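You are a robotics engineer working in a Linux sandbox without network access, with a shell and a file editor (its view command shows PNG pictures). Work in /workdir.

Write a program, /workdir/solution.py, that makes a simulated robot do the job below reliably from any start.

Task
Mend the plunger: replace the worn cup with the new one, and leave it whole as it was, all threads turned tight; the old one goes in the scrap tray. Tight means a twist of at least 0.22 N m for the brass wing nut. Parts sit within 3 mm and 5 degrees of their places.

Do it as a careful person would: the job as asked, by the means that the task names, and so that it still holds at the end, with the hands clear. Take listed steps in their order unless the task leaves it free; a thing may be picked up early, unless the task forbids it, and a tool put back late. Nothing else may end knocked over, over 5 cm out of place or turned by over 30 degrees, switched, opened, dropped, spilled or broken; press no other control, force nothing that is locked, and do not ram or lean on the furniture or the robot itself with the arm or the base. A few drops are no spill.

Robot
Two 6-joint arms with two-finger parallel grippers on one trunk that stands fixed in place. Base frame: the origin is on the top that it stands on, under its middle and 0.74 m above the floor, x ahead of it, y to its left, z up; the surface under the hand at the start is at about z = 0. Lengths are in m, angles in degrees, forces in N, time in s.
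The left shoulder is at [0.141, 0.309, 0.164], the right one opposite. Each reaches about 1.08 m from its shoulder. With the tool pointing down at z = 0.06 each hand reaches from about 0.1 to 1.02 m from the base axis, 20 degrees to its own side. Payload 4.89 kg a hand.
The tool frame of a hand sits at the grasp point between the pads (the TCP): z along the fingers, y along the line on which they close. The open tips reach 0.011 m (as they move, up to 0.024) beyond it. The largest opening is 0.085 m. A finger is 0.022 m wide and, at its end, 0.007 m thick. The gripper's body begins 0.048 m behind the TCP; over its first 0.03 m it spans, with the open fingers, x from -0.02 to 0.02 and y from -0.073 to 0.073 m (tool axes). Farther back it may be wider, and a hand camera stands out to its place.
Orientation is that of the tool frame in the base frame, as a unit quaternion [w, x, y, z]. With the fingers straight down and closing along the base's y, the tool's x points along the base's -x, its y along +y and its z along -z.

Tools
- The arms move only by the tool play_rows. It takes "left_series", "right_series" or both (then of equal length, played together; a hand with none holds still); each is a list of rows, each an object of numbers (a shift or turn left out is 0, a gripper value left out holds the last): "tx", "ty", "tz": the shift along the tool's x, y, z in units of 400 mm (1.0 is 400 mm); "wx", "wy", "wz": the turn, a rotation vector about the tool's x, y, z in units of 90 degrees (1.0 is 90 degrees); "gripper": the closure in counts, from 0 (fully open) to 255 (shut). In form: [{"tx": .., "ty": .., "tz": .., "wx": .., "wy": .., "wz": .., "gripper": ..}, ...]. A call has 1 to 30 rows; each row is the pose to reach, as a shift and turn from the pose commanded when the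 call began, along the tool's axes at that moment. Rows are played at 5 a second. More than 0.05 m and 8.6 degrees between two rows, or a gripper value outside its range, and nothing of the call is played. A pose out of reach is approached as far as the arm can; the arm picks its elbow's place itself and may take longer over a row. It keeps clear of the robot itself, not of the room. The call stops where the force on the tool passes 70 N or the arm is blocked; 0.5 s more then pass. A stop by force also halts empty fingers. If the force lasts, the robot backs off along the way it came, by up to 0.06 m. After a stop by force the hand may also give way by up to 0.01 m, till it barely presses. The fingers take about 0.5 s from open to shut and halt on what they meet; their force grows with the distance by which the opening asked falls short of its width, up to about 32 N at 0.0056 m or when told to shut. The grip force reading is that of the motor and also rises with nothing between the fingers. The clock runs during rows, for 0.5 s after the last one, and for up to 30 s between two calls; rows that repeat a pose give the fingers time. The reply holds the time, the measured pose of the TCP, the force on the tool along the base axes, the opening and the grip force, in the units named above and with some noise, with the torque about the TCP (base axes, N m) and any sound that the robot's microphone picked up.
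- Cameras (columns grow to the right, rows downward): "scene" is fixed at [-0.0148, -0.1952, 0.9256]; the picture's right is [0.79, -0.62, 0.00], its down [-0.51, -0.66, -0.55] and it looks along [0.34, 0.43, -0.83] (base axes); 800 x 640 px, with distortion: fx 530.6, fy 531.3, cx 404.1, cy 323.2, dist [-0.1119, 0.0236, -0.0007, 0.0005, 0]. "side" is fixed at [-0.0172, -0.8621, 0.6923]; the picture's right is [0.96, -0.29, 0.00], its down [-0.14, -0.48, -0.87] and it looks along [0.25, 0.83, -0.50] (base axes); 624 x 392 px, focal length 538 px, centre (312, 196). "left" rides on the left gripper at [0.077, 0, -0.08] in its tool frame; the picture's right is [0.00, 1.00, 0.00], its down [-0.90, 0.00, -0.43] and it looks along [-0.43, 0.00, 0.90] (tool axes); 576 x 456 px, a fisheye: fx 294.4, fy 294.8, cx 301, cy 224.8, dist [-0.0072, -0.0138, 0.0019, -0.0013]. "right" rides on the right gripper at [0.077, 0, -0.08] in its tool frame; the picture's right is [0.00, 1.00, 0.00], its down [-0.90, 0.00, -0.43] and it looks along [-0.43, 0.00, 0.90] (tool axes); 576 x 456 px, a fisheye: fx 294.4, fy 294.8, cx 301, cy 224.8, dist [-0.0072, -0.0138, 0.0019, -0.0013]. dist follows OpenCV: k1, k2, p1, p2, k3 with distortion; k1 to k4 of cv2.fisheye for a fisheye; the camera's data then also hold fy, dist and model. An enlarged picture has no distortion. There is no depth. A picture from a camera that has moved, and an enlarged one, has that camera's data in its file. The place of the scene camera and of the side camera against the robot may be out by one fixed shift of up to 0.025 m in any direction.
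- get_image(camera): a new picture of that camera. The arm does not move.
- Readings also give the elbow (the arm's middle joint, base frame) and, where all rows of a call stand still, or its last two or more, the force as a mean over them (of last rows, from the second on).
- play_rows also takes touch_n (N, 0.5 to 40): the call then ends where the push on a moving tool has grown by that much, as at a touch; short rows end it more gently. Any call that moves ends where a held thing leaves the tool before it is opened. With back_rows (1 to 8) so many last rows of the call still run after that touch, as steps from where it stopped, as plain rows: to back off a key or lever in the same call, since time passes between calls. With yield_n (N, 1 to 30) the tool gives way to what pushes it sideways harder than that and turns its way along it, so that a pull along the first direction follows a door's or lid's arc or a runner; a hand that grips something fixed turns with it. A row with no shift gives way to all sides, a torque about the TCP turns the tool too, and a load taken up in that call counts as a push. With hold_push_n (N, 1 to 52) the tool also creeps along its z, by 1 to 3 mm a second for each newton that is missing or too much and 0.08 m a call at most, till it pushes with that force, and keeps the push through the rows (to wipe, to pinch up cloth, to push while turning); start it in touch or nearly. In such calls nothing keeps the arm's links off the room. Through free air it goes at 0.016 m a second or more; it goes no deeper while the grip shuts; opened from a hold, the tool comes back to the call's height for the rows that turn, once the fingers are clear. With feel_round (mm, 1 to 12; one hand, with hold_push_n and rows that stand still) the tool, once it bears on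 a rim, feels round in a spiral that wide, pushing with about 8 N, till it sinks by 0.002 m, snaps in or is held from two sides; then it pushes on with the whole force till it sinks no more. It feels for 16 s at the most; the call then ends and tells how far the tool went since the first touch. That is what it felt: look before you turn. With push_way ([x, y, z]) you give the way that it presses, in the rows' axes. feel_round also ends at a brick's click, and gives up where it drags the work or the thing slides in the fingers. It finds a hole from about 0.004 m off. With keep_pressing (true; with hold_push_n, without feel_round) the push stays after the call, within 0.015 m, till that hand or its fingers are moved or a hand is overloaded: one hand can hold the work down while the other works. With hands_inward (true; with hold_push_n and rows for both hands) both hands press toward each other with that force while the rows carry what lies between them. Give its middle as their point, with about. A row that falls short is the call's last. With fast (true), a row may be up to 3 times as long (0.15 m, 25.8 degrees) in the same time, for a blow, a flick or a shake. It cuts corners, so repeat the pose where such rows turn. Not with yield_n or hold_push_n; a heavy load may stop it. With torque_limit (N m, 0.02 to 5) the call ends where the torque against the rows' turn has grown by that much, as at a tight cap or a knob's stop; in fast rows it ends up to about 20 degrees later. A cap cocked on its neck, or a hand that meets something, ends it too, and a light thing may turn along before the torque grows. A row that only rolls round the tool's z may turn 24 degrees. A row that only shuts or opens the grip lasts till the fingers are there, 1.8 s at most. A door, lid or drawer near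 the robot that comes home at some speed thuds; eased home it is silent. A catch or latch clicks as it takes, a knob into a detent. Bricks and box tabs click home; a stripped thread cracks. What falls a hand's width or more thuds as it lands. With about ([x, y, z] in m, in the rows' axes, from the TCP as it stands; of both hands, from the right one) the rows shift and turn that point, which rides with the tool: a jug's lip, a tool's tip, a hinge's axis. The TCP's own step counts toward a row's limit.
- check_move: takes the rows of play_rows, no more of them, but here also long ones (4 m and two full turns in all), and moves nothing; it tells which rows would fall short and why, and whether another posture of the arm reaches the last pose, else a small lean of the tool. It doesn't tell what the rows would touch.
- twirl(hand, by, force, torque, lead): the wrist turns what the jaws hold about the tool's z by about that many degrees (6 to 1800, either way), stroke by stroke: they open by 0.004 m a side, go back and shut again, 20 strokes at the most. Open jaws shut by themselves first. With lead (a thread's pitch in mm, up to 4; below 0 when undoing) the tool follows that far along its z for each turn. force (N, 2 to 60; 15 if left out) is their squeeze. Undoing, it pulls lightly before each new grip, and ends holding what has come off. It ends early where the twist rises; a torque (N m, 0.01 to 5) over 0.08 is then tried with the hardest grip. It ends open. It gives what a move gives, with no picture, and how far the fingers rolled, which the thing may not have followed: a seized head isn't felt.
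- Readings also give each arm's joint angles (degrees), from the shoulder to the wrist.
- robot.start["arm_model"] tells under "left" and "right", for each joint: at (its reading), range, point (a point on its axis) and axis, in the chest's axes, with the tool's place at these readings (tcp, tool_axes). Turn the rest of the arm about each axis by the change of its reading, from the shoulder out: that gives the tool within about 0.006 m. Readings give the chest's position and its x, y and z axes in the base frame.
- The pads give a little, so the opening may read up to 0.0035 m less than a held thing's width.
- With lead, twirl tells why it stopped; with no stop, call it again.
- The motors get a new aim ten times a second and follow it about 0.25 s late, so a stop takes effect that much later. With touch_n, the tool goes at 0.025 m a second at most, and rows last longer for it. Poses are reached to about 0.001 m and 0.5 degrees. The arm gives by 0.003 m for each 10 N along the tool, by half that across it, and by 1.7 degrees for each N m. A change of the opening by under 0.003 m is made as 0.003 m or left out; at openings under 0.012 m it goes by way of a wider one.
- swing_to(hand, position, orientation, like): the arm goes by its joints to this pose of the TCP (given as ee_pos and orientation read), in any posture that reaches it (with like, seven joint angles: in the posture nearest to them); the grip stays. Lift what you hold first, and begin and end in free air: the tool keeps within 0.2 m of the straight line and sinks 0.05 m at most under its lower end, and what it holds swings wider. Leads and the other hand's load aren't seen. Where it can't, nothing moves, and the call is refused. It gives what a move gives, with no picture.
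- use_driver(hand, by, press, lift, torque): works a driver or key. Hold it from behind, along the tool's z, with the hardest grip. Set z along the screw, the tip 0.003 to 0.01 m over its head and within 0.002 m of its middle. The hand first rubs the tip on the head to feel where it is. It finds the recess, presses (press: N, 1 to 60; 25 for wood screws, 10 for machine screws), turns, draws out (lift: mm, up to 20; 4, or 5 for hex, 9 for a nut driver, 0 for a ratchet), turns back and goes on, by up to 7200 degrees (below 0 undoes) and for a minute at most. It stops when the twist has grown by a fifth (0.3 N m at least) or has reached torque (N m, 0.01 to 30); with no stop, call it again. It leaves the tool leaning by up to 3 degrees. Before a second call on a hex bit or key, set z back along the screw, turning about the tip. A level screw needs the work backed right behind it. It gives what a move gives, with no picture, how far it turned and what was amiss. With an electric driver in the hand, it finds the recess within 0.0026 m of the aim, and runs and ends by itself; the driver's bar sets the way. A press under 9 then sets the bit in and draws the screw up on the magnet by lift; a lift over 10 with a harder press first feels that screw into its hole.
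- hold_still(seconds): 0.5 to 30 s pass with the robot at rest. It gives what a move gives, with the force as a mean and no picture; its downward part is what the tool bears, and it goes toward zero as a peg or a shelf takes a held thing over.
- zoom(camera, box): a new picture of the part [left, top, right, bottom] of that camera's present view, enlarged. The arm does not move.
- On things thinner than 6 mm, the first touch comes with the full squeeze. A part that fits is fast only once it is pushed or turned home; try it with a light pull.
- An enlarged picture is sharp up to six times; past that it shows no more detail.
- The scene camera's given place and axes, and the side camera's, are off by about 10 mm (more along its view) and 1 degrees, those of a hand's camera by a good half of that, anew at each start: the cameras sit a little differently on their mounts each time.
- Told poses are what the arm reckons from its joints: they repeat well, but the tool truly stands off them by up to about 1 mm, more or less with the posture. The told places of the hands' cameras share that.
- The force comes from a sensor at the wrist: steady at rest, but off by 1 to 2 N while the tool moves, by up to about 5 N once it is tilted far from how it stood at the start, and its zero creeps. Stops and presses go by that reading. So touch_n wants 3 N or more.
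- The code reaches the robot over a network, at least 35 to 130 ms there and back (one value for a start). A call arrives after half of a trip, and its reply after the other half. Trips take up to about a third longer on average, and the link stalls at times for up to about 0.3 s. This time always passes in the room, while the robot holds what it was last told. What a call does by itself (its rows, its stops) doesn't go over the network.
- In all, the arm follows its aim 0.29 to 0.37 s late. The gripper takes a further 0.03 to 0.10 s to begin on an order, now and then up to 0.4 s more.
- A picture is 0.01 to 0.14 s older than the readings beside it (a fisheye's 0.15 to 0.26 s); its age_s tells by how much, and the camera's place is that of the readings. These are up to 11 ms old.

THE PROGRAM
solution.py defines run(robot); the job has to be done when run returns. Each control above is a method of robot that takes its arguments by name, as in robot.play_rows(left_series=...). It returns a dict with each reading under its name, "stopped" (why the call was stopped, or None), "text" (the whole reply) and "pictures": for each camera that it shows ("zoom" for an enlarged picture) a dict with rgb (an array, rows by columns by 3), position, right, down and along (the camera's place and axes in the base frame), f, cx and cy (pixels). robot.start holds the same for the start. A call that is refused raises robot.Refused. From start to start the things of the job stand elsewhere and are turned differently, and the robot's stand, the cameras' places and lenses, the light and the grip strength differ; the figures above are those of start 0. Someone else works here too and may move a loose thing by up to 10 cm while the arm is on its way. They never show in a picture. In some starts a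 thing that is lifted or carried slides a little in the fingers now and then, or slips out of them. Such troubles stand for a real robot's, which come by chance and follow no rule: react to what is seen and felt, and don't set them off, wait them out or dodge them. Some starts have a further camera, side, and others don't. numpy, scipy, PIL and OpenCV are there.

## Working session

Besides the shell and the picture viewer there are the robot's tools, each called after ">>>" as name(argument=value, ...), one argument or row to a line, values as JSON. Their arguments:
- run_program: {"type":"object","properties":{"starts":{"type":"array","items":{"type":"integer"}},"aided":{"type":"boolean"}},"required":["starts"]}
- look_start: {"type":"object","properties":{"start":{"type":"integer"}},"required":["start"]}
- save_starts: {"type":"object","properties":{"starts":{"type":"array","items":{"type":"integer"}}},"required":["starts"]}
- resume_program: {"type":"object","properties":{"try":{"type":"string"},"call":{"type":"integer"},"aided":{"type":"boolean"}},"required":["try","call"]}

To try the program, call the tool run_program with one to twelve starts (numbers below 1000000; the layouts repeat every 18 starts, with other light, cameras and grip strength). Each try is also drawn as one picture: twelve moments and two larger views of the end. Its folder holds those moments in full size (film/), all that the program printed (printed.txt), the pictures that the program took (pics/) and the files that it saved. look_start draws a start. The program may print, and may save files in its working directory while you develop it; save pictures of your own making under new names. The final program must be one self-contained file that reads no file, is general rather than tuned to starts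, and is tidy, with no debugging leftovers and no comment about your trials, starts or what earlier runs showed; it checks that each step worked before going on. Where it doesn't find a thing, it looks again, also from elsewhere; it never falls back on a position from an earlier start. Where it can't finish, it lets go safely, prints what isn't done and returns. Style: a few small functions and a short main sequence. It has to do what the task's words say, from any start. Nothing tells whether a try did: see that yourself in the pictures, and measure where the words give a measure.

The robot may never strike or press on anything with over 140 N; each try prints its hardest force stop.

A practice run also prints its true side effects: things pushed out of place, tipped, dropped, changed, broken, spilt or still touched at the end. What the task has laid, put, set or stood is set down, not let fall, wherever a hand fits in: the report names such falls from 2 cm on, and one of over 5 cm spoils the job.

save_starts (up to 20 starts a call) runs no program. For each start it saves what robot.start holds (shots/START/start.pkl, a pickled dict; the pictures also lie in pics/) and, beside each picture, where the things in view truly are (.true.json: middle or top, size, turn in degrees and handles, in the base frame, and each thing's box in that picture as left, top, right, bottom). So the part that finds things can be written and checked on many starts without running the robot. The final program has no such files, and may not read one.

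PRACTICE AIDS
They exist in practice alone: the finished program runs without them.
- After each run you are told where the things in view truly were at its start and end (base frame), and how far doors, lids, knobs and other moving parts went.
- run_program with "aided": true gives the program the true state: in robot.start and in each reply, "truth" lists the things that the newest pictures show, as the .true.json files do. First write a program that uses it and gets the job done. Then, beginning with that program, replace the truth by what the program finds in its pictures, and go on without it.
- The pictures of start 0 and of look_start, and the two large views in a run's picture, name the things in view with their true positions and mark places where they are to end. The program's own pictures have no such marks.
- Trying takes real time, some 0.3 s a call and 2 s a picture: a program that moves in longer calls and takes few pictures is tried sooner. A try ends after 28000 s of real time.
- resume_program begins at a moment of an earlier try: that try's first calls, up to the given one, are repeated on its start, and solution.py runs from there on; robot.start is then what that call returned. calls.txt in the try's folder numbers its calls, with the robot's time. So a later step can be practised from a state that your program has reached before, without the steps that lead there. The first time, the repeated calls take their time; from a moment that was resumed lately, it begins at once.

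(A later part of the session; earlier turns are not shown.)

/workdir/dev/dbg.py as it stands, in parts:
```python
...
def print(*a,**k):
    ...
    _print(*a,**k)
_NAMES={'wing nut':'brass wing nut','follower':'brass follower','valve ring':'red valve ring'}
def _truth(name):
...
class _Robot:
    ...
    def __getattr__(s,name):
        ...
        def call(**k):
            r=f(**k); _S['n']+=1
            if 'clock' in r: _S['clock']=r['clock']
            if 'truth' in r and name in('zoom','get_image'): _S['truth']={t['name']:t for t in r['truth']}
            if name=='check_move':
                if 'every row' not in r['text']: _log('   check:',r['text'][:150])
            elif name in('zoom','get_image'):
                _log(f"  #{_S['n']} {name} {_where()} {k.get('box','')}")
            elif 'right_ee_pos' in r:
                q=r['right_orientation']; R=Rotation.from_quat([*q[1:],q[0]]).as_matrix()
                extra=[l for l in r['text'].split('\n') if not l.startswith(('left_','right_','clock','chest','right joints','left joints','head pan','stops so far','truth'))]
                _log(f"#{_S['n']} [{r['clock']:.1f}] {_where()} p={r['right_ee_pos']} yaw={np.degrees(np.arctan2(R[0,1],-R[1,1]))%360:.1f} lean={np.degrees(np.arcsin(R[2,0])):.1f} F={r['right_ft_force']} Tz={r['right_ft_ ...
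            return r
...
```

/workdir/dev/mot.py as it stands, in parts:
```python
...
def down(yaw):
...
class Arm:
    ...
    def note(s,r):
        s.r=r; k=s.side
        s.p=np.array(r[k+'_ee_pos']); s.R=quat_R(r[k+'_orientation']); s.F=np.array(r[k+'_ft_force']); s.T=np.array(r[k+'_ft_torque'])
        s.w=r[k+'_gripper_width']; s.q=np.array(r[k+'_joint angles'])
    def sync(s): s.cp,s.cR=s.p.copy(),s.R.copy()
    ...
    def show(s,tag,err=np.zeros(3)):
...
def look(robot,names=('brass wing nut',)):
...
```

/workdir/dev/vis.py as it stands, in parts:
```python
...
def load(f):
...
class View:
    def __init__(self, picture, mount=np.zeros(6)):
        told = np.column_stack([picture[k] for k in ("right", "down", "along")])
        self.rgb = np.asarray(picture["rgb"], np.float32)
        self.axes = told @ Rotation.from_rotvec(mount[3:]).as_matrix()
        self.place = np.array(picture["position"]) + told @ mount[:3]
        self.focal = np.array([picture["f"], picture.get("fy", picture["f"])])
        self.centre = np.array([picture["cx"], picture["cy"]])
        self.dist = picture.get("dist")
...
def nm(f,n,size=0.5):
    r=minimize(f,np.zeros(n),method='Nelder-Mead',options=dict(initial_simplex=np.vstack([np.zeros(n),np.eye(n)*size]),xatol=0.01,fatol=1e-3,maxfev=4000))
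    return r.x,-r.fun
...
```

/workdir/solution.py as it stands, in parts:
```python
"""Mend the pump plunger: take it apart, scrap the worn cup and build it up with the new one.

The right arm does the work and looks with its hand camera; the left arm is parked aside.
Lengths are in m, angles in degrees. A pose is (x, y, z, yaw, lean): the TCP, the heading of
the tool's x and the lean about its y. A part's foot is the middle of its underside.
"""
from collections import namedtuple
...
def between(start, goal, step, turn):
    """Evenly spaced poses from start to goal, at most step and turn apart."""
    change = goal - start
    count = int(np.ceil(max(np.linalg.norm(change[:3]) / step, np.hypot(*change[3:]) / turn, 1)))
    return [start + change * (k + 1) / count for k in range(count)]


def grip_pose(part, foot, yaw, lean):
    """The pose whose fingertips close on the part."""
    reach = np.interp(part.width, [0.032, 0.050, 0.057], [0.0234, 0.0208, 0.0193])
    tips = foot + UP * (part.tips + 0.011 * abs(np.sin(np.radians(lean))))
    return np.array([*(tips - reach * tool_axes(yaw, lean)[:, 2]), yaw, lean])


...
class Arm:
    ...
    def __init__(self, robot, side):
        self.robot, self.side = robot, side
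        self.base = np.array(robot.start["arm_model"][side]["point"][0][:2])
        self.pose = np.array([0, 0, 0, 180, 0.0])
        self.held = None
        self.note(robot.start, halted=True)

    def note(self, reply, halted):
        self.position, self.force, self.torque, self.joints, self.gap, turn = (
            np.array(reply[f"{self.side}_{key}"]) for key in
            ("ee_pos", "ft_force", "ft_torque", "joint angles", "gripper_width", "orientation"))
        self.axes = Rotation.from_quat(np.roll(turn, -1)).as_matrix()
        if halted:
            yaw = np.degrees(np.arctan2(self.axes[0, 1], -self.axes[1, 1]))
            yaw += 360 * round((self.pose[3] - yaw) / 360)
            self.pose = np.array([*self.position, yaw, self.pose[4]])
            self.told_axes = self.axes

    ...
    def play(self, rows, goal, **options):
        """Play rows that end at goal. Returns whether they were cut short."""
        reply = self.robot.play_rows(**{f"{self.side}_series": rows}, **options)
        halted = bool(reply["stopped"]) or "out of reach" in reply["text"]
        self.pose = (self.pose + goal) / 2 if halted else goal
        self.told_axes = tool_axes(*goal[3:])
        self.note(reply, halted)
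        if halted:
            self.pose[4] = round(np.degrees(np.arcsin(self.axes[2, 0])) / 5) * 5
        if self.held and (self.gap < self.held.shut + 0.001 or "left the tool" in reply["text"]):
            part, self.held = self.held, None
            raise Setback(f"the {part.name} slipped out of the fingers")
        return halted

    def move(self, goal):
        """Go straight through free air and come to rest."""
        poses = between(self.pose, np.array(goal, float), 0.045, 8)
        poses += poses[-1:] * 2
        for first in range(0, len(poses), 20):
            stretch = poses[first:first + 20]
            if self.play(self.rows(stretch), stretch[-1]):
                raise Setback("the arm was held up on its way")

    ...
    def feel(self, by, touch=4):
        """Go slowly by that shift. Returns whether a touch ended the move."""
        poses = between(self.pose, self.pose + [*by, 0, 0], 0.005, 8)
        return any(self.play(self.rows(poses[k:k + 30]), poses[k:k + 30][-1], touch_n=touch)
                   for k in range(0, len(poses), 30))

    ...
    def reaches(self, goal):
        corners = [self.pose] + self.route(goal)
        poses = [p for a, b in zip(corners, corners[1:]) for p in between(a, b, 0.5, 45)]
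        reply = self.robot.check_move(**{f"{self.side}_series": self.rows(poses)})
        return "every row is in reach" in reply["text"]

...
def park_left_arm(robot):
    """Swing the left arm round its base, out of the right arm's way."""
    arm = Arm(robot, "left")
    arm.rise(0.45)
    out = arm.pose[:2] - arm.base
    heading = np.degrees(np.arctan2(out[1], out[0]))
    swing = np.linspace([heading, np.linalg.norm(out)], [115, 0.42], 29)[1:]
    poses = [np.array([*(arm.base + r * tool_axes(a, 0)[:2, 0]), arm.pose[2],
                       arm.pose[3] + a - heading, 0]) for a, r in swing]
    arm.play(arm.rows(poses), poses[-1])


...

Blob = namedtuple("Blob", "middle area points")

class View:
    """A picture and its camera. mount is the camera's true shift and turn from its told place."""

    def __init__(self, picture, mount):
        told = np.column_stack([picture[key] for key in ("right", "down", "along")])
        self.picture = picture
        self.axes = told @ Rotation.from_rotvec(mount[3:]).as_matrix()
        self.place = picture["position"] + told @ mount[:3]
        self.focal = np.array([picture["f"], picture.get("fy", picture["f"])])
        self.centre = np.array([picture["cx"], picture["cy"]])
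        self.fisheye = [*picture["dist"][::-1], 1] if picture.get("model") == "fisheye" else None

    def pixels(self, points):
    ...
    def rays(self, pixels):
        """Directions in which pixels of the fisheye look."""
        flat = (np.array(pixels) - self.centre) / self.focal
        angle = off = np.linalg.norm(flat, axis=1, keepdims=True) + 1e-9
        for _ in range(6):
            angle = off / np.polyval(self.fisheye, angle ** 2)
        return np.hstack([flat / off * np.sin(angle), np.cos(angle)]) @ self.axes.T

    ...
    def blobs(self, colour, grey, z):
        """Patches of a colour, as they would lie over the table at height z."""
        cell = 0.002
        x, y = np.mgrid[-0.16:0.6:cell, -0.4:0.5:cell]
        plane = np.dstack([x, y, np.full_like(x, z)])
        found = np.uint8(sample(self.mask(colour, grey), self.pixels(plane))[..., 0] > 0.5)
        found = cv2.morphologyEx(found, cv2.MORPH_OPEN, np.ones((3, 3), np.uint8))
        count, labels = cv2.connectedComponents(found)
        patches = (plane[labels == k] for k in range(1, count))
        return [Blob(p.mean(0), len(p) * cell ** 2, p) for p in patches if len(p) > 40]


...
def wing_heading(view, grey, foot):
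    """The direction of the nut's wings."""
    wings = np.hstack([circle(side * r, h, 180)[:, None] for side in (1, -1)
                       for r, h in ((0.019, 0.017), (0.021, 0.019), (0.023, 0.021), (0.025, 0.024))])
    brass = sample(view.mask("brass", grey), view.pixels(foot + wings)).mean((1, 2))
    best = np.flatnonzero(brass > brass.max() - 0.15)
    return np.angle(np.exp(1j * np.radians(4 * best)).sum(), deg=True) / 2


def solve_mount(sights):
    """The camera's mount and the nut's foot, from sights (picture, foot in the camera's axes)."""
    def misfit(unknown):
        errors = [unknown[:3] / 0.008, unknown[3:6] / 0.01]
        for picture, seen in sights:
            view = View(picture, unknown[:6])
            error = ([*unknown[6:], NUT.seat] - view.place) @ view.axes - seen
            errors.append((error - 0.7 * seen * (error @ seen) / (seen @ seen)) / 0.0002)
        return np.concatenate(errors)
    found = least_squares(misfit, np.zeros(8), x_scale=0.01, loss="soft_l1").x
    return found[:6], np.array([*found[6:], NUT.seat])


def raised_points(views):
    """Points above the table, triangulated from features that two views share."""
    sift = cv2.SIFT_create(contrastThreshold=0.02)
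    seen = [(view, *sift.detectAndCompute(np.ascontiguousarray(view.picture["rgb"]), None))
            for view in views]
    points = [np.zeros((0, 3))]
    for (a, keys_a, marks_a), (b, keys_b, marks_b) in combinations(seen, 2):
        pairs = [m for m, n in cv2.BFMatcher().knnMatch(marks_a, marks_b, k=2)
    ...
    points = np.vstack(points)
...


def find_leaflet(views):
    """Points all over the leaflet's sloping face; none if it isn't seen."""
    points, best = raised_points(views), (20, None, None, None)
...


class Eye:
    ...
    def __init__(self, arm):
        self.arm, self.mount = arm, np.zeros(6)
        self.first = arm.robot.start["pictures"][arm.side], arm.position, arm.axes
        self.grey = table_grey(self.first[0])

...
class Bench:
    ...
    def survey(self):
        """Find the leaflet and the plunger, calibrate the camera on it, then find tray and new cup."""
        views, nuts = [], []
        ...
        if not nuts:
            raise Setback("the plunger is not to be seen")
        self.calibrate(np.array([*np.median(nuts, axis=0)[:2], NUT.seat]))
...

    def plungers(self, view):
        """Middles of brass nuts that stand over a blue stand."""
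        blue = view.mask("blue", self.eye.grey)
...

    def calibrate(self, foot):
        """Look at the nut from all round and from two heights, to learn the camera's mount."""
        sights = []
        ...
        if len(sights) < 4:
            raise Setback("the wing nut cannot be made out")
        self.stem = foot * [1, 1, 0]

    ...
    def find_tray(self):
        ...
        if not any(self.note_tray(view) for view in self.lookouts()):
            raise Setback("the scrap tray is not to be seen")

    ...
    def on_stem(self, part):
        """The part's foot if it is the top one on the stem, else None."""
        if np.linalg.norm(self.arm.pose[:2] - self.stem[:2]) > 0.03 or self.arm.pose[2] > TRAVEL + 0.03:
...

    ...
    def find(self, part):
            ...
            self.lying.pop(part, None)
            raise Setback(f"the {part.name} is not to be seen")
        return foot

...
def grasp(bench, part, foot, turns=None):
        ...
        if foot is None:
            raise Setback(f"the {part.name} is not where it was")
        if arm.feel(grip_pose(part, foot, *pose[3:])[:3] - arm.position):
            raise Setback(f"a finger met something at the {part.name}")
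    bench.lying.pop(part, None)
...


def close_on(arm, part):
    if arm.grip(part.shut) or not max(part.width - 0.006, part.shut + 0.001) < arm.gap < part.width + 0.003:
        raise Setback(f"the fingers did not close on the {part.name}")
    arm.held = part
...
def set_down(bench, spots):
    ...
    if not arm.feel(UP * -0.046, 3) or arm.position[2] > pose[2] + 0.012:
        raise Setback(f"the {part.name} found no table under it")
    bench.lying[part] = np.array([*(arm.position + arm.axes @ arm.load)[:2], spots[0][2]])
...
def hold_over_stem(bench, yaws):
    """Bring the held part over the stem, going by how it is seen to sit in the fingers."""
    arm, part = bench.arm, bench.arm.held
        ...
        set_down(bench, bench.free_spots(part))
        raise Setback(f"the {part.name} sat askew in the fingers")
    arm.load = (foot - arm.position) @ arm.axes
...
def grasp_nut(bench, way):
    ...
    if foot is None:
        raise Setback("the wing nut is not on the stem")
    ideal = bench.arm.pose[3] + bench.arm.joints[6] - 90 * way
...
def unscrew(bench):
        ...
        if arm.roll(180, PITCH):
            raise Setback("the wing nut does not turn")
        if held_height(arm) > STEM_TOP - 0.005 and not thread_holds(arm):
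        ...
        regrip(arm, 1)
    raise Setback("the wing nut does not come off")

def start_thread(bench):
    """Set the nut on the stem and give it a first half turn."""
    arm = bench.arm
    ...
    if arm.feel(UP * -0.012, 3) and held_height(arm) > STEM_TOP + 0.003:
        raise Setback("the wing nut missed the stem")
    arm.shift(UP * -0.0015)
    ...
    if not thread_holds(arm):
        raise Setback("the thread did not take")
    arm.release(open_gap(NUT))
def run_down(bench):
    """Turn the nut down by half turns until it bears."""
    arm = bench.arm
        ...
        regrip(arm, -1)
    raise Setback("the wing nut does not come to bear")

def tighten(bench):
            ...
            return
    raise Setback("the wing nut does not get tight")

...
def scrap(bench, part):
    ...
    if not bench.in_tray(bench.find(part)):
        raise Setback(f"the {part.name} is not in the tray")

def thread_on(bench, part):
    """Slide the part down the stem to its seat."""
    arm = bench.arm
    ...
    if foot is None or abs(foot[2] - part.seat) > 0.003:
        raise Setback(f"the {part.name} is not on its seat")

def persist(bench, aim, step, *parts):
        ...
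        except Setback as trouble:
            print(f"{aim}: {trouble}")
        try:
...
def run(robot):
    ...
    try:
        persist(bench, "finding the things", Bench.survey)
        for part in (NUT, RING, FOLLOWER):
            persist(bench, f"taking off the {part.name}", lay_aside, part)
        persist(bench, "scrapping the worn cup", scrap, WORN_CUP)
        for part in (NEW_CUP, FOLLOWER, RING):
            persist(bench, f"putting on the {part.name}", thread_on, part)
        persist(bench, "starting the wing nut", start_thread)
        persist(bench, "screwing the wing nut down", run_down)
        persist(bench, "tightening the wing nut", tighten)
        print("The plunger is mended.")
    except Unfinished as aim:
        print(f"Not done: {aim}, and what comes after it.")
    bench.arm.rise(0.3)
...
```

View /tmp/m.png

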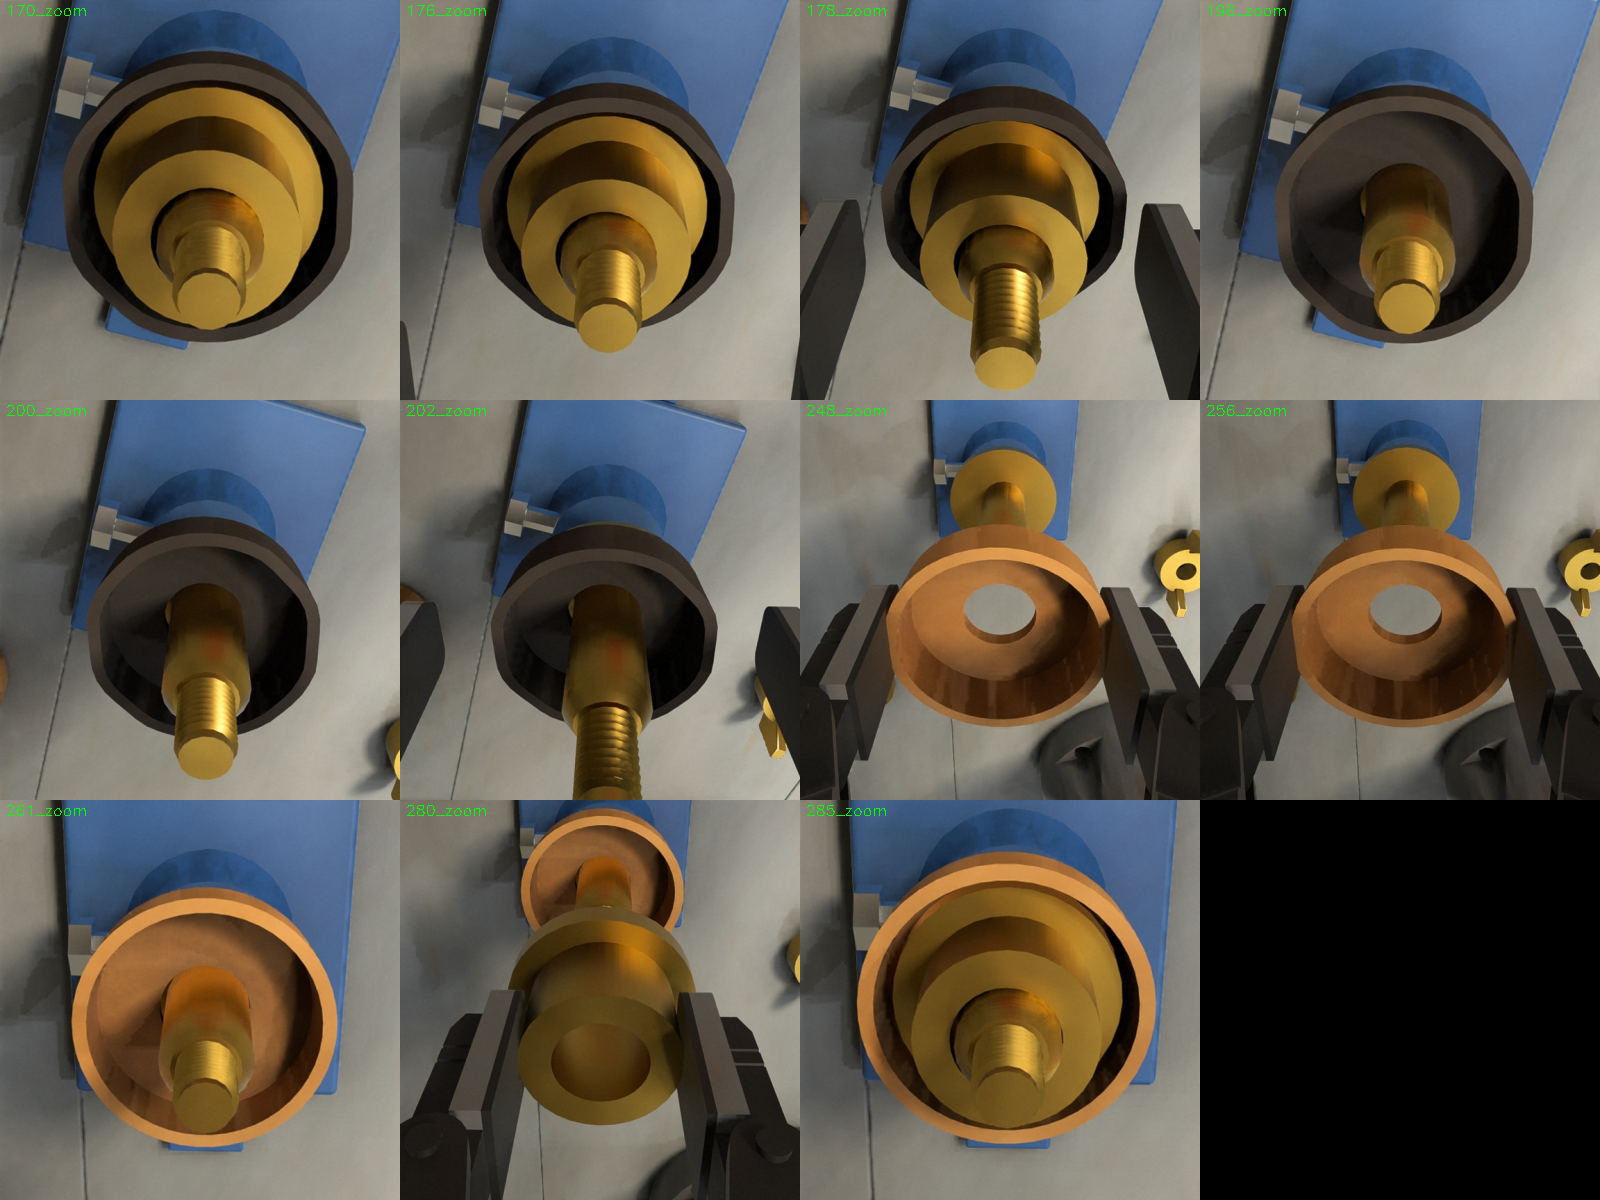

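```bash
cd /workdir && cp dev/core.py dev/core_v1.py && cat > dev/core.py <<'EOF'
"""Mend the pump plunger: take it apart, scrap the worn cup and build it up with the new one.

The right arm does the work and looks with its hand camera; the left arm is parked aside.
Lengths are in m, angles in degrees. A pose is (x, y, z, yaw, lean): the TCP, the heading of
the tool's x and the lean about its y. A part's foot is the middle of its underside.
"""
from collections import namedtuple
from itertools import chain, combinations, product

import cv2
import numpy as np
from scipy.optimize import least_squares, minimize
from scipy.spatial import cKDTree
from scipy.spatial.transform import Rotation

# edges: circles seen from above, as (radius, height over the foot); width: between the jaws;
# shut: the opening asked to hold it; tips: the fingertips over the foot; seat: the height of
# its foot on the stem; oval: the share by which it is squashed.
Part = namedtuple("Part", "name colour edges radius height width shut tips seat oval", defaults=[0])
WORN_CUP = Part("worn cup", "dark", ((0.0285, 0.017), (0.01025, 0.004), (0.02545, 0.017)),
                radius=0.0285, height=0.017, width=0.057, shut=0.05, tips=0.0022, seat=0.066)
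NEW_CUP = WORN_CUP._replace(name="new cup", colour="tan")
FOLLOWER = Part("follower", "brass", ((0.017, 0.028), (0.01025, 0.028), (0.0225, 0.0065)),
                radius=0.0225, height=0.028, width=0.034, shut=0, tips=0.014, seat=0.07)
RING = Part("valve ring", "red", ((0.025, 0.012), (0.01025, 0.012)),
            radius=0.025, height=0.012, width=0.05, shut=0.045, tips=0.0017, seat=0.098)
NUT = Part("wing nut", "brass", ((0.016, 0.014), (0.0065, 0.014)),
           radius=0.027, height=0.026, width=0.03, shut=0, tips=0.003, seat=0.11)
HELD_RING = RING._replace(oval=0.03)
NUT_ON_STEM = NUT._replace(edges=NUT.edges + ((0.0052, 0.014), (0.025, 0)))

STEM_TOP, PITCH = 0.124, 0.00175
TIGHT = 0.35  # N m: the 0.22 that is asked for, and a margin for the sensor
WING_ASKEW = 22.5  # the jaws meet flats of the nut's hub at this angle to its wings
TRAY_SIZE, TRAY_RIM, TRAY_FLOOR = np.array([0.11, 0.15]), 0.03, 0.004
LEAFLET_WIDTH, LEAFLET_HEIGHT, LEAFLET_SLOPE = 0.42, 0.265, np.tan(np.radians(30))
HUES = {"red": (-20, 14), "tan": (14, 32), "brass": (32, 62), "blue": (195, 245)}

TRAVEL = 0.2  # at this height the hand and its load pass over the plunger
YAWS, LEANS = np.arange(105, 376, 15), (0, 15, -15, 30, -30, 45)
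LOOKOUTS = np.array([(0.19, -0.04, 0.36, 180, 0), (0.19, 0.08, 0.36, 180, 0),
                     (0.19, 0.20, 0.36, 180, 0), (0.16, 0.18, 0.33, 330, 0),
                     (0.22, -0.08, 0.33, 330, 0), (0.34, -0.05, 0.38, 220, 0)])
# The low and high corners of boxes round tips, fingers, body, flange and camera (tool axes, y > 0).
HAND = np.array([[(-0.011, 0, -0.015), (0.011, 0.008, 0.022)],
                 [(-0.014, 0, -0.04), (0.014, 0.022, -0.008)],
                 [(-0.02, 0, -0.08), (0.02, 0.073, -0.035)],
                 [(-0.04, 0, -0.25), (0.04, 0.06, -0.075)],
                 [(0.03, 0, -0.115), (0.105, 0.025, -0.06)]])
UP, FLAT, NOTHING = np.array([0, 0, 1.0]), np.array([1, 1, 0.0]), np.zeros((0, 3))


class Setback(Exception):
    """A step went wrong and may be tried again. met: where the hand met something unseen."""

    def __init__(self, what, met=NOTHING):
        super().__init__(what)
        self.met = met


def apart(a, b):
    """The distance between places, as seen from above."""
    return np.linalg.norm(np.array(a)[..., :2] - np.array(b)[..., :2], axis=-1)


def circle(radius, height, count=48):
    angles = np.linspace(0, 2 * np.pi, count, endpoint=False)
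    return np.column_stack([radius * np.cos(angles), radius * np.sin(angles), [height] * count])


# ------------------------------------------------------------------------------------- moving

def tool_axes(yaw, lean=0):
    return Rotation.from_euler("ZXY", [yaw, 180, lean], degrees=True).as_matrix()


def heading_of(way):
    return np.degrees(np.arctan2(way[1], way[0]))


def between(start, goal, step, turn):
    """Evenly spaced poses from start to goal, at most step and turn apart."""
    change = goal - start
    count = int(np.ceil(max(np.linalg.norm(change[:3]) / step, np.hypot(*change[3:]) / turn, 1)))
    return [start + change * (k + 1) / count for k in range(count)]


class Arm:
    """An arm with its last readings, the pose that it was last told and the part that it holds."""

    def __init__(self, robot, side):
        self.robot, self.side = robot, side
        self.base = np.array(robot.start["arm_model"][side]["point"][0][:2])
        self.pose = np.array([0, 0, 0, 180, 0.0])
        self.held, self.load = None, np.zeros(3)
        self.read(robot.start)
        self.start_from_here()

    def read(self, reply):
        self.position, self.torque, self.joints, self.gap, turn = (
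            np.array(reply[f"{self.side}_{key}"])
            for key in ("ee_pos", "ft_torque", "joint angles", "gripper_width", "orientation"))
        self.axes = Rotation.from_quat(np.roll(turn, -1)).as_matrix()

    def start_from_here(self):
        """After a stop, rows count from where the tool stands."""
        yaw = heading_of(self.axes[:, 1]) + 90
        yaw += 360 * round((self.pose[3] - yaw) / 360)
        lean = 5 * round(np.degrees(np.arcsin(self.axes[2, 0])) / 5)
        self.pose, self.told_axes = np.array([*self.position, yaw, lean]), self.axes

    @property
    def foot(self):
        """The foot of the part that was last gripped."""
        return self.position + self.axes @ self.load

    @foot.setter
    def foot(self, place):
        self.load = (place - self.position) @ self.axes

    def rows(self, poses):
        rows, turn = [], np.zeros(3)
        for pose in poses:
            shift = (pose[:3] - self.pose[:3]) @ self.told_axes / 0.4
            short = Rotation.from_matrix(self.told_axes.T @ tool_axes(*pose[3:])).as_rotvec(True)
            long = short * (1 - 360 / max(np.linalg.norm(short), 1e-9))
            turn = short if np.linalg.norm(short - turn) <= np.linalg.norm(long - turn) else long
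            numbers = np.concatenate([shift, turn / 90]).tolist()
            rows.append(dict(zip(("tx", "ty", "tz", "wx", "wy", "wz"), numbers)))
        return rows

    def play(self, rows, goal, **options):
        """Play rows that end at goal. Returns whether they were cut short."""
        reply = self.robot.play_rows(**{f"{self.side}_series": rows}, **options)
        halted = bool(reply["stopped"]) or "out of reach" in reply["text"]
        self.read(reply)
        if halted:
            self.pose = (self.pose + goal) / 2
            self.start_from_here()
        else:
            self.pose, self.told_axes = goal, tool_axes(*goal[3:])
        if self.held and (self.gap < self.held.shut + 0.001 or "left the tool" in reply["text"]):
            part, self.held = self.held, None
            raise Setback(f"the {part.name} slipped out of the fingers")
        return halted

    def play_poses(self, poses, most, **options):
        stretches = (poses[first:first + most] for first in range(0, len(poses), most))
        return any(self.play(self.rows(some), some[-1], **options) for some in stretches)

    def move(self, goal):
        """Go straight through free air and come to rest."""
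        poses = between(self.pose, np.array(goal, float), 0.045, 8)
        if self.play_poses(poses + poses[-1:] * 2, 20):
            raise Setback("the arm was held up on its way")

    def shift(self, by):
        self.move(self.pose + [*by, 0, 0])

    def rise(self, z=TRAVEL):
        if self.pose[2] < z - 0.001:
            self.shift(UP * (z - self.pose[2]))

    def feel(self, by, touch=4):
        """Go slowly by that shift. Returns whether a touch ended the move."""
        poses = between(self.pose, self.pose + [*by, 0, 0], 0.005, 8)
        return self.play_poses(poses, 30, touch_n=touch)

    def roll(self, by, lead=0, rate=22.5, **options):
        """Turn an upright tool, rising by lead in a full turn. Returns whether it was stopped."""
        count, rise = int(np.ceil(abs(by) / rate)), lead * by / 360
        rows = [dict(wz=-by * k / count / 90, tz=-rise * k / count / 0.4)
                for k in range(1, count + 1)]
        return self.play(rows, self.pose + [0, 0, rise, by, 0], **options)

    def grip(self, gap):
        row = dict(self.rows([self.pose])[0], gripper=255 * (1 - gap / 0.085))
        return self.play([row], self.pose)

    def release(self, gap):
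        self.held = None
        self.grip(gap)

    def route(self, goal, least_x):
        """Corners of a way to goal: up, across and down. The hand turns where it has more room."""
        corners = np.array([self.pose] * 3 + [goal] * 3, float)
        corners[:-1, 2] = max(TRAVEL, self.pose[2], goal[2])
        corners[1:4, 0] = np.maximum(corners[1:4, 0], least_x)
        first, last = (apart(corners[k], [(0, 0), self.base * [1, -1]]).min() for k in (1, 3))
        turning = slice(3, 5) if first >= last else slice(0, 3)
        corners[2, turning] = corners[3, turning]
        return corners

    def reaches(self, corners):
        legs = zip([self.pose, *corners], corners)
        poses = [pose for start, end in legs for pose in between(start, end, 0.5, 45)]
        reply = self.robot.check_move(**{f"{self.side}_series": self.rows(poses)})
        return "every row is in reach" in reply["text"]

    def travel(self, goal, above=0):
        """Go to so far above goal, straight or out round the mast. Returns whether it could."""
        routes = (self.route(goal, least_x) for least_x in (-1, 0.2))
        corners = next((route for route in routes if self.reaches(route)), None)
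        if corners is None:
            return False
        corners[-1, 2] += above
        for corner in corners:
            if abs(corner[3] - self.pose[3]) > 20 and corner[4] == self.pose[4] == 0:
                self.roll(corner[3] - self.pose[3])
            if np.abs(corner - self.pose).max() > 0.0005:
                self.move(corner)
        return True

    def wrist(self, pose):
        """The middles of the wrist's housings at a pose."""
        along = tool_axes(*pose[3:])[:, 2]
        middle = pose[:3] - 0.242 * along
        aside = np.degrees(np.arcsin(min(1, 0.134 / apart(middle, self.base))))
        right = tool_axes(heading_of(middle[:2] - self.base) - aside)[:, 1]
        out = np.cross(right, along)
        joint = middle - 0.1 * out / np.linalg.norm(out)
        return np.array([middle, joint, joint + 0.065 * right, joint + 0.13 * right])

    def clearance(self, pose, gap, obstacles):
        """The least distance from points to the hand and the wrist, or from wrist to table."""
        boxes = HAND.copy()
        boxes[:2, 1, 1] += gap / 2
        points = (obstacles[:, None] - pose[:3]) @ tool_axes(*pose[3:])
        points[..., 1] = np.abs(points[..., 1])
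        to_hand = np.linalg.norm(points - np.clip(points, boxes[:, 0], boxes[:, 1]), axis=2)
        wrist = self.wrist(pose)
        to_wrist = np.linalg.norm(obstacles[:, None] - wrist, axis=2)
        return min(to_hand.min(), to_wrist.min() - 0.06, wrist[:, 2].min() - 0.07)


# ------------------------------------------------------------------------------------- seeing

Blob = namedtuple("Blob", "middle area points")


def sample(image, pixels):
    values = cv2.remap(image, np.float32(pixels), None, cv2.INTER_LINEAR)
    return values.reshape(*pixels.shape[:2], -1)


def table_grey(picture):
    rgb = picture["rgb"].reshape(-1, 3) + 8.0
    return np.median(rgb[rgb.min(1) > 70], axis=0)


class View:
    """A picture and its camera.

    mount: the camera's true shift and turn from its told place; grey: the table's colour in it.
    """

    def __init__(self, picture, mount, grey=None):
        told = np.column_stack([picture[key] for key in ("right", "down", "along")])
        self.picture, self.grey = picture, grey
        self.axes = told @ Rotation.from_rotvec(mount[3:]).as_matrix()
        self.place = picture["position"] + told @ mount[:3]
        self.focal = np.array([picture["f"], picture.get("fy", picture["f"])])
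        self.centre = np.array([picture["cx"], picture["cy"]])
        self.fisheye = [*picture["dist"][::-1], 1] if picture.get("model") == "fisheye" else None

    def pixels(self, points):
        seen = (points - self.place) @ self.axes
        if self.fisheye is None:
            return seen[..., :2] / seen[..., 2:] * self.focal + self.centre
        off = np.linalg.norm(seen[..., :2], axis=-1, keepdims=True) + 1e-9
        angle = np.arctan2(off, seen[..., 2:])
        bent = angle * np.polyval(self.fisheye, angle ** 2)
        return seen[..., :2] / off * bent * self.focal + self.centre

    def rays(self, pixels):
        """Directions in which pixels of the fisheye look."""
        flat = (np.reshape(pixels, (-1, 2)) - self.centre) / self.focal
        angle = off = np.linalg.norm(flat, axis=1, keepdims=True) + 1e-9
        for _ in range(6):
            angle = off / np.polyval(self.fisheye, angle ** 2)
        return np.hstack([flat / off * np.sin(angle), np.cos(angle)]) @ self.axes.T

    def shows(self, colour, points):
        """For a grid of points, how far the picture has that colour at each (0 to 1)."""
        rgb = (cv2.GaussianBlur(np.float32(self.picture["rgb"]), (0, 0), 0.8) + 8) / self.grey
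        hue, saturation, value = cv2.split(cv2.cvtColor(np.float32(rgb), cv2.COLOR_RGB2HSV))
        if colour == "dark":
            mask = (value < 0.6) & (saturation < 0.4)
        else:
            low, high = HUES[colour]
            mask = ((hue - low) % 360 < high - low) & (saturation > 0.35)
        return sample(np.float32(mask), self.pixels(points))[..., 0]

    def blobs(self, colour, z, cell=0.002):
        """Patches of a colour, as they would lie over the table at height z."""
        x, y = np.mgrid[-0.16:0.6:cell, -0.4:0.5:cell]
        plane = np.dstack([x, y, np.full_like(x, z)])
        found = np.uint8(self.shows(colour, plane) > 0.5)
        found = cv2.morphologyEx(found, cv2.MORPH_OPEN, np.ones((3, 3), np.uint8))
        count, labels = cv2.connectedComponents(found)
        patches = (plane[labels == k] for k in range(1, count))
        return [Blob(p.mean(0), len(p) * cell ** 2, p) for p in patches if len(p) > 40]


def edge_meter(view, part, blur):
    """Gives a function that tells, for feet of the part, how clearly each edge point shows."""
    smooth = cv2.GaussianBlur(np.log(np.float32(view.picture["rgb"]) + 30), (0, 0), blur)
    slopes = np.array([cv2.Sobel(smooth, -1, 1, 0), cv2.Sobel(smooth, -1, 0, 1)])
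    slopes /= 2.5 * np.median(np.sqrt((slopes ** 2).sum((0, 3))))
    points = np.vstack([circle(*edge) for edge in part.edges])
    points -= part.oval * np.outer(points @ view.axes[:, 0], view.axes[:, 0])
    onward = points + 0.01 * np.cross(UP, points)

    def meter(feet):
        pixels = view.pixels(feet[:, None] + points)
        way = view.pixels(feet[:, None] + onward) - pixels
        way /= np.linalg.norm(way, axis=2, keepdims=True)
        du, dv = sample(slopes[0], pixels), sample(slopes[1], pixels)
        across = ((du * way[..., 1:] - dv * way[..., :1]) ** 2).sum(2)
        along = ((du * way[..., :1] + dv * way[..., 1:]) ** 2).sum(2)
        return np.log((1 + across) / (1 + 4 * along))
    return meter


def fit_edges(view, part, guess, reach, depth):
    """The foot of the upright part within reach and depth of guess; None if it doesn't show."""
    ray = (guess - view.place) / (guess - view.place)[2]
    aside, deeper = np.arange(-reach, reach, 0.0008), np.arange(-depth, depth + 1e-6, 0.003)
    feet = np.array([guess + (x, y, 0) + d * ray for x, y, d in product(aside, aside, deeper)])
    rough, fine = edge_meter(view, part, 2.5), edge_meter(view, part, 1.3)
    scores = np.concatenate([rough(some).mean(1) for some in np.array_split(feet, 20)])
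    simplex = feet[scores.argmax()] + np.vstack([np.zeros(3), 0.0005 * np.eye(3)])
    foot = minimize(lambda foot: -fine(foot[None]).mean(), simplex[0], method="Nelder-Mead",
                    options=dict(initial_simplex=simplex, xatol=1e-5, fatol=1e-3)).x
    shown = (fine(foot[None]) > 1).reshape(len(part.edges), -1).mean(1)
    return foot if shown.min() > 0.22 and shown.mean() > 0.52 else None


def wing_heading(view, foot):
    """The direction of the nut's wings."""
    ridge = (0.019, 0.017), (0.021, 0.019), (0.023, 0.021), (0.025, 0.024)
    wings = np.stack([circle(side * r, z, 180) for side in (1, -1) for r, z in ridge], axis=1)
    brass = view.shows("brass", foot + wings).mean(1)
    headings = 2 * np.flatnonzero(brass > brass.max() - 0.15)
    return np.angle(np.exp(2j * np.radians(headings)).sum(), deg=True) / 2


def far_ends(blob):
    """The two ends of a blob, along its longest way."""
    along = (blob.points - blob.middle) @ np.linalg.eigh(np.cov(blob.points.T))[1][:, -1]
    return [blob.points[way > way.max() - 0.003].mean(0) for way in (along, -along)]


def solve_mount(sights):
    """The camera's mount and the nut's foot, from sights (picture, foot in the camera's axes)."""
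    def misfit(unknown):
        errors = [unknown[:3] / 0.008, unknown[3:6] / 0.01]
        for picture, seen in sights:
            view = View(picture, unknown[:6])
            error = ([*unknown[6:], NUT.seat] - view.place) @ view.axes - seen
            errors.append((error - 0.7 * seen * (error @ seen) / (seen @ seen)) / 0.0002)
        return np.concatenate(errors)
    found = least_squares(misfit, np.zeros(8), x_scale=0.01, loss="soft_l1").x
    return found[:6], np.array([*found[6:], NUT.seat])


def raised_points(views):
    """Points above the table, triangulated from features that two views share."""
    sift = cv2.SIFT_create(contrastThreshold=0.02)
    seen = [(view, *sift.detectAndCompute(np.ascontiguousarray(view.picture["rgb"]), None))
            for view in views]
    points = [NOTHING]
    for (a, keys_a, marks_a), (b, keys_b, marks_b) in combinations(seen, 2):
        pairs = [m for m, n in cv2.BFMatcher().knnMatch(marks_a, marks_b, k=2)
                 if m.distance < 0.8 * n.distance]
        rays_a = a.rays([keys_a[m.queryIdx].pt for m in pairs])
        rays_b = b.rays([keys_b[m.trainIdx].pt for m in pairs])
        across, baseline = np.cross(rays_a, rays_b), b.place - a.place
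        sine = np.linalg.norm(across, axis=1) + 1e-9
        far = (np.cross(baseline, rays_b) * across).sum(1) / sine ** 2
        good = (sine > 0.1) & (np.abs(across @ baseline) / sine < 0.004)
        points.append((a.place + rays_a * far[:, None])[good])
    points = np.vstack(points)
    return points[(points[:, 2] > 0.015) & (points[:, 2] < LEAFLET_HEIGHT)]


def find_leaflet(views):
    """Points all over the leaflet's sloping face; none if it isn't seen."""
    points, best = raised_points(views), (20, None, None, None)
    for heading in range(-80, 81):
        back, side = tool_axes(heading).T[:2]
        lower_edge = points @ back - points[:, 2] * LEAFLET_SLOPE
        for on in np.abs(lower_edge - lower_edge[::5, None]) < 0.005:
            if on.sum() > best[0]:
                best = on.sum(), heading, lower_edge[on].mean(), points[on] @ side
    _, heading, edge, spread = best
    if heading is None:
        return NOTHING
    back, side = tool_axes(heading).T[:2]
    first, last = np.percentile(spread, [2, 98])
    ends = min(first, last - LEAFLET_WIDTH), max(last, first + LEAFLET_WIDTH)
    return np.array([(edge + z * LEAFLET_SLOPE) * back + s * side + z * UP
                     for s in np.arange(*ends, 0.01) for z in np.arange(0, LEAFLET_HEIGHT, 0.01)])


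class Eye:
    """The hand camera of an arm, with the last view that it took."""

    def __init__(self, arm):
        self.arm, self.mount = arm, np.zeros(6)
        self.first = arm.robot.start["pictures"][arm.side], arm.position, arm.axes
        self.view = View(self.first[0], self.mount, table_grey(self.first[0]))

    def wide(self):
        picture = self.arm.robot.get_image(camera=self.arm.side)["pictures"][self.arm.side]
        self.view = View(picture, self.mount, table_grey(picture))
        return self.view

    def box_round(self, points):
        """The box round points in the camera's present view; None if much of it is cut off."""
        picture, position, axes = self.first
        in_hand = (points - self.arm.position) @ self.arm.axes
        pixels = View(picture, self.mount).pixels(position + in_hand @ axes.T)
        box = np.clip([pixels.min(0), pixels.max(0)], 0, picture["rgb"].shape[1::-1]).astype(int)
        return box.ravel().tolist() if (box[1] - box[0] > 0.6 * np.ptp(pixels, 0)).all() else None

    def locate(self, part, guess, reach=0.012, depth=0.012):
        """Look closely at the part. Returns its foot, or None if it doesn't stand there."""
        box = self.box_round(guess + circle(part.radius + reach + 0.008, part.height / 2))
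        if box is None:
            return None
        picture = self.arm.robot.zoom(camera=self.arm.side, box=box)["pictures"]["zoom"]
        self.view = View(picture, self.mount, self.view.grey)
        return fit_edges(self.view, part, guess, reach, depth)


# -------------------------------------------------------------------------- what stands where

class Bench:
    """The arms, and what has been seen of the things on the table."""

    def __init__(self, robot):
        self.arm, self.idle_arm = Arm(robot, "right"), Arm(robot, "left")
        self.eye = Eye(self.arm)
        self.stem = self.tray = None
        self.leaflet = self.stand = self.tray_rim = self.met = NOTHING
        self.lying = {}

    def column(self, radius):
        """Points round the plunger, once it has been found."""
        if self.stem is None:
            return NOTHING
        return self.stem + np.vstack([circle(radius, z, 16) for z in np.arange(0.03, 0.14, 0.015)])

    def obstacles(self, part=None):
        """Points on everything but that part and the plunger."""
        parts = [foot + circle(other.radius, other.height, 16)
                 for other, foot in self.lying.items() if other is not part]
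        return np.vstack([self.leaflet, self.stand, self.tray_rim, self.met, *parts])

    def go_to_best(self, poses, part, above=0):
        """Go above the roomiest, most upright and nearest pose in reach; return it, or None."""
        arm, obstacles = self.arm, self.obstacles(part)
        if apart(poses[0], self.stem) > 0.03:
            obstacles = np.vstack([obstacles, self.column(WORN_CUP.radius)])
        rooms = [arm.clearance(pose, open_gap(part), obstacles) for pose in poses]
        costs = [0.0005 * abs(pose[4]) + 0.00002 * abs(pose[3] - arm.pose[3]) - min(room, 0.02)
                 for pose, room in zip(poses, rooms)]
        roomy = (poses[k] for k in np.argsort(costs) if rooms[k] > 0.002)
        return next((pose for pose in roomy if arm.travel(pose, above)), None)

    def approach(self, poses, part, above=0):
        pose = self.go_to_best(poses, part, above)
        if pose is None:
            raise Setback(f"the hand has no room or reach with the {part.name}")
        return pose

    def free_spots(self, part):
        """Three places on the table that are near the plunger and have room round them."""
        spots = self.stem + np.vstack([circle(r, 0, 24) for r in np.arange(0.11, 0.22, 0.025)])
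        things = np.vstack([self.obstacles(part), self.column(WORN_CUP.radius)])
        room = cKDTree(things[:, :2]).query(spots[:, :2])[0]
        for middle, radius in (((0, 0), 0.1), (self.idle_arm.base, 0.13), (self.tray, 0.07)):
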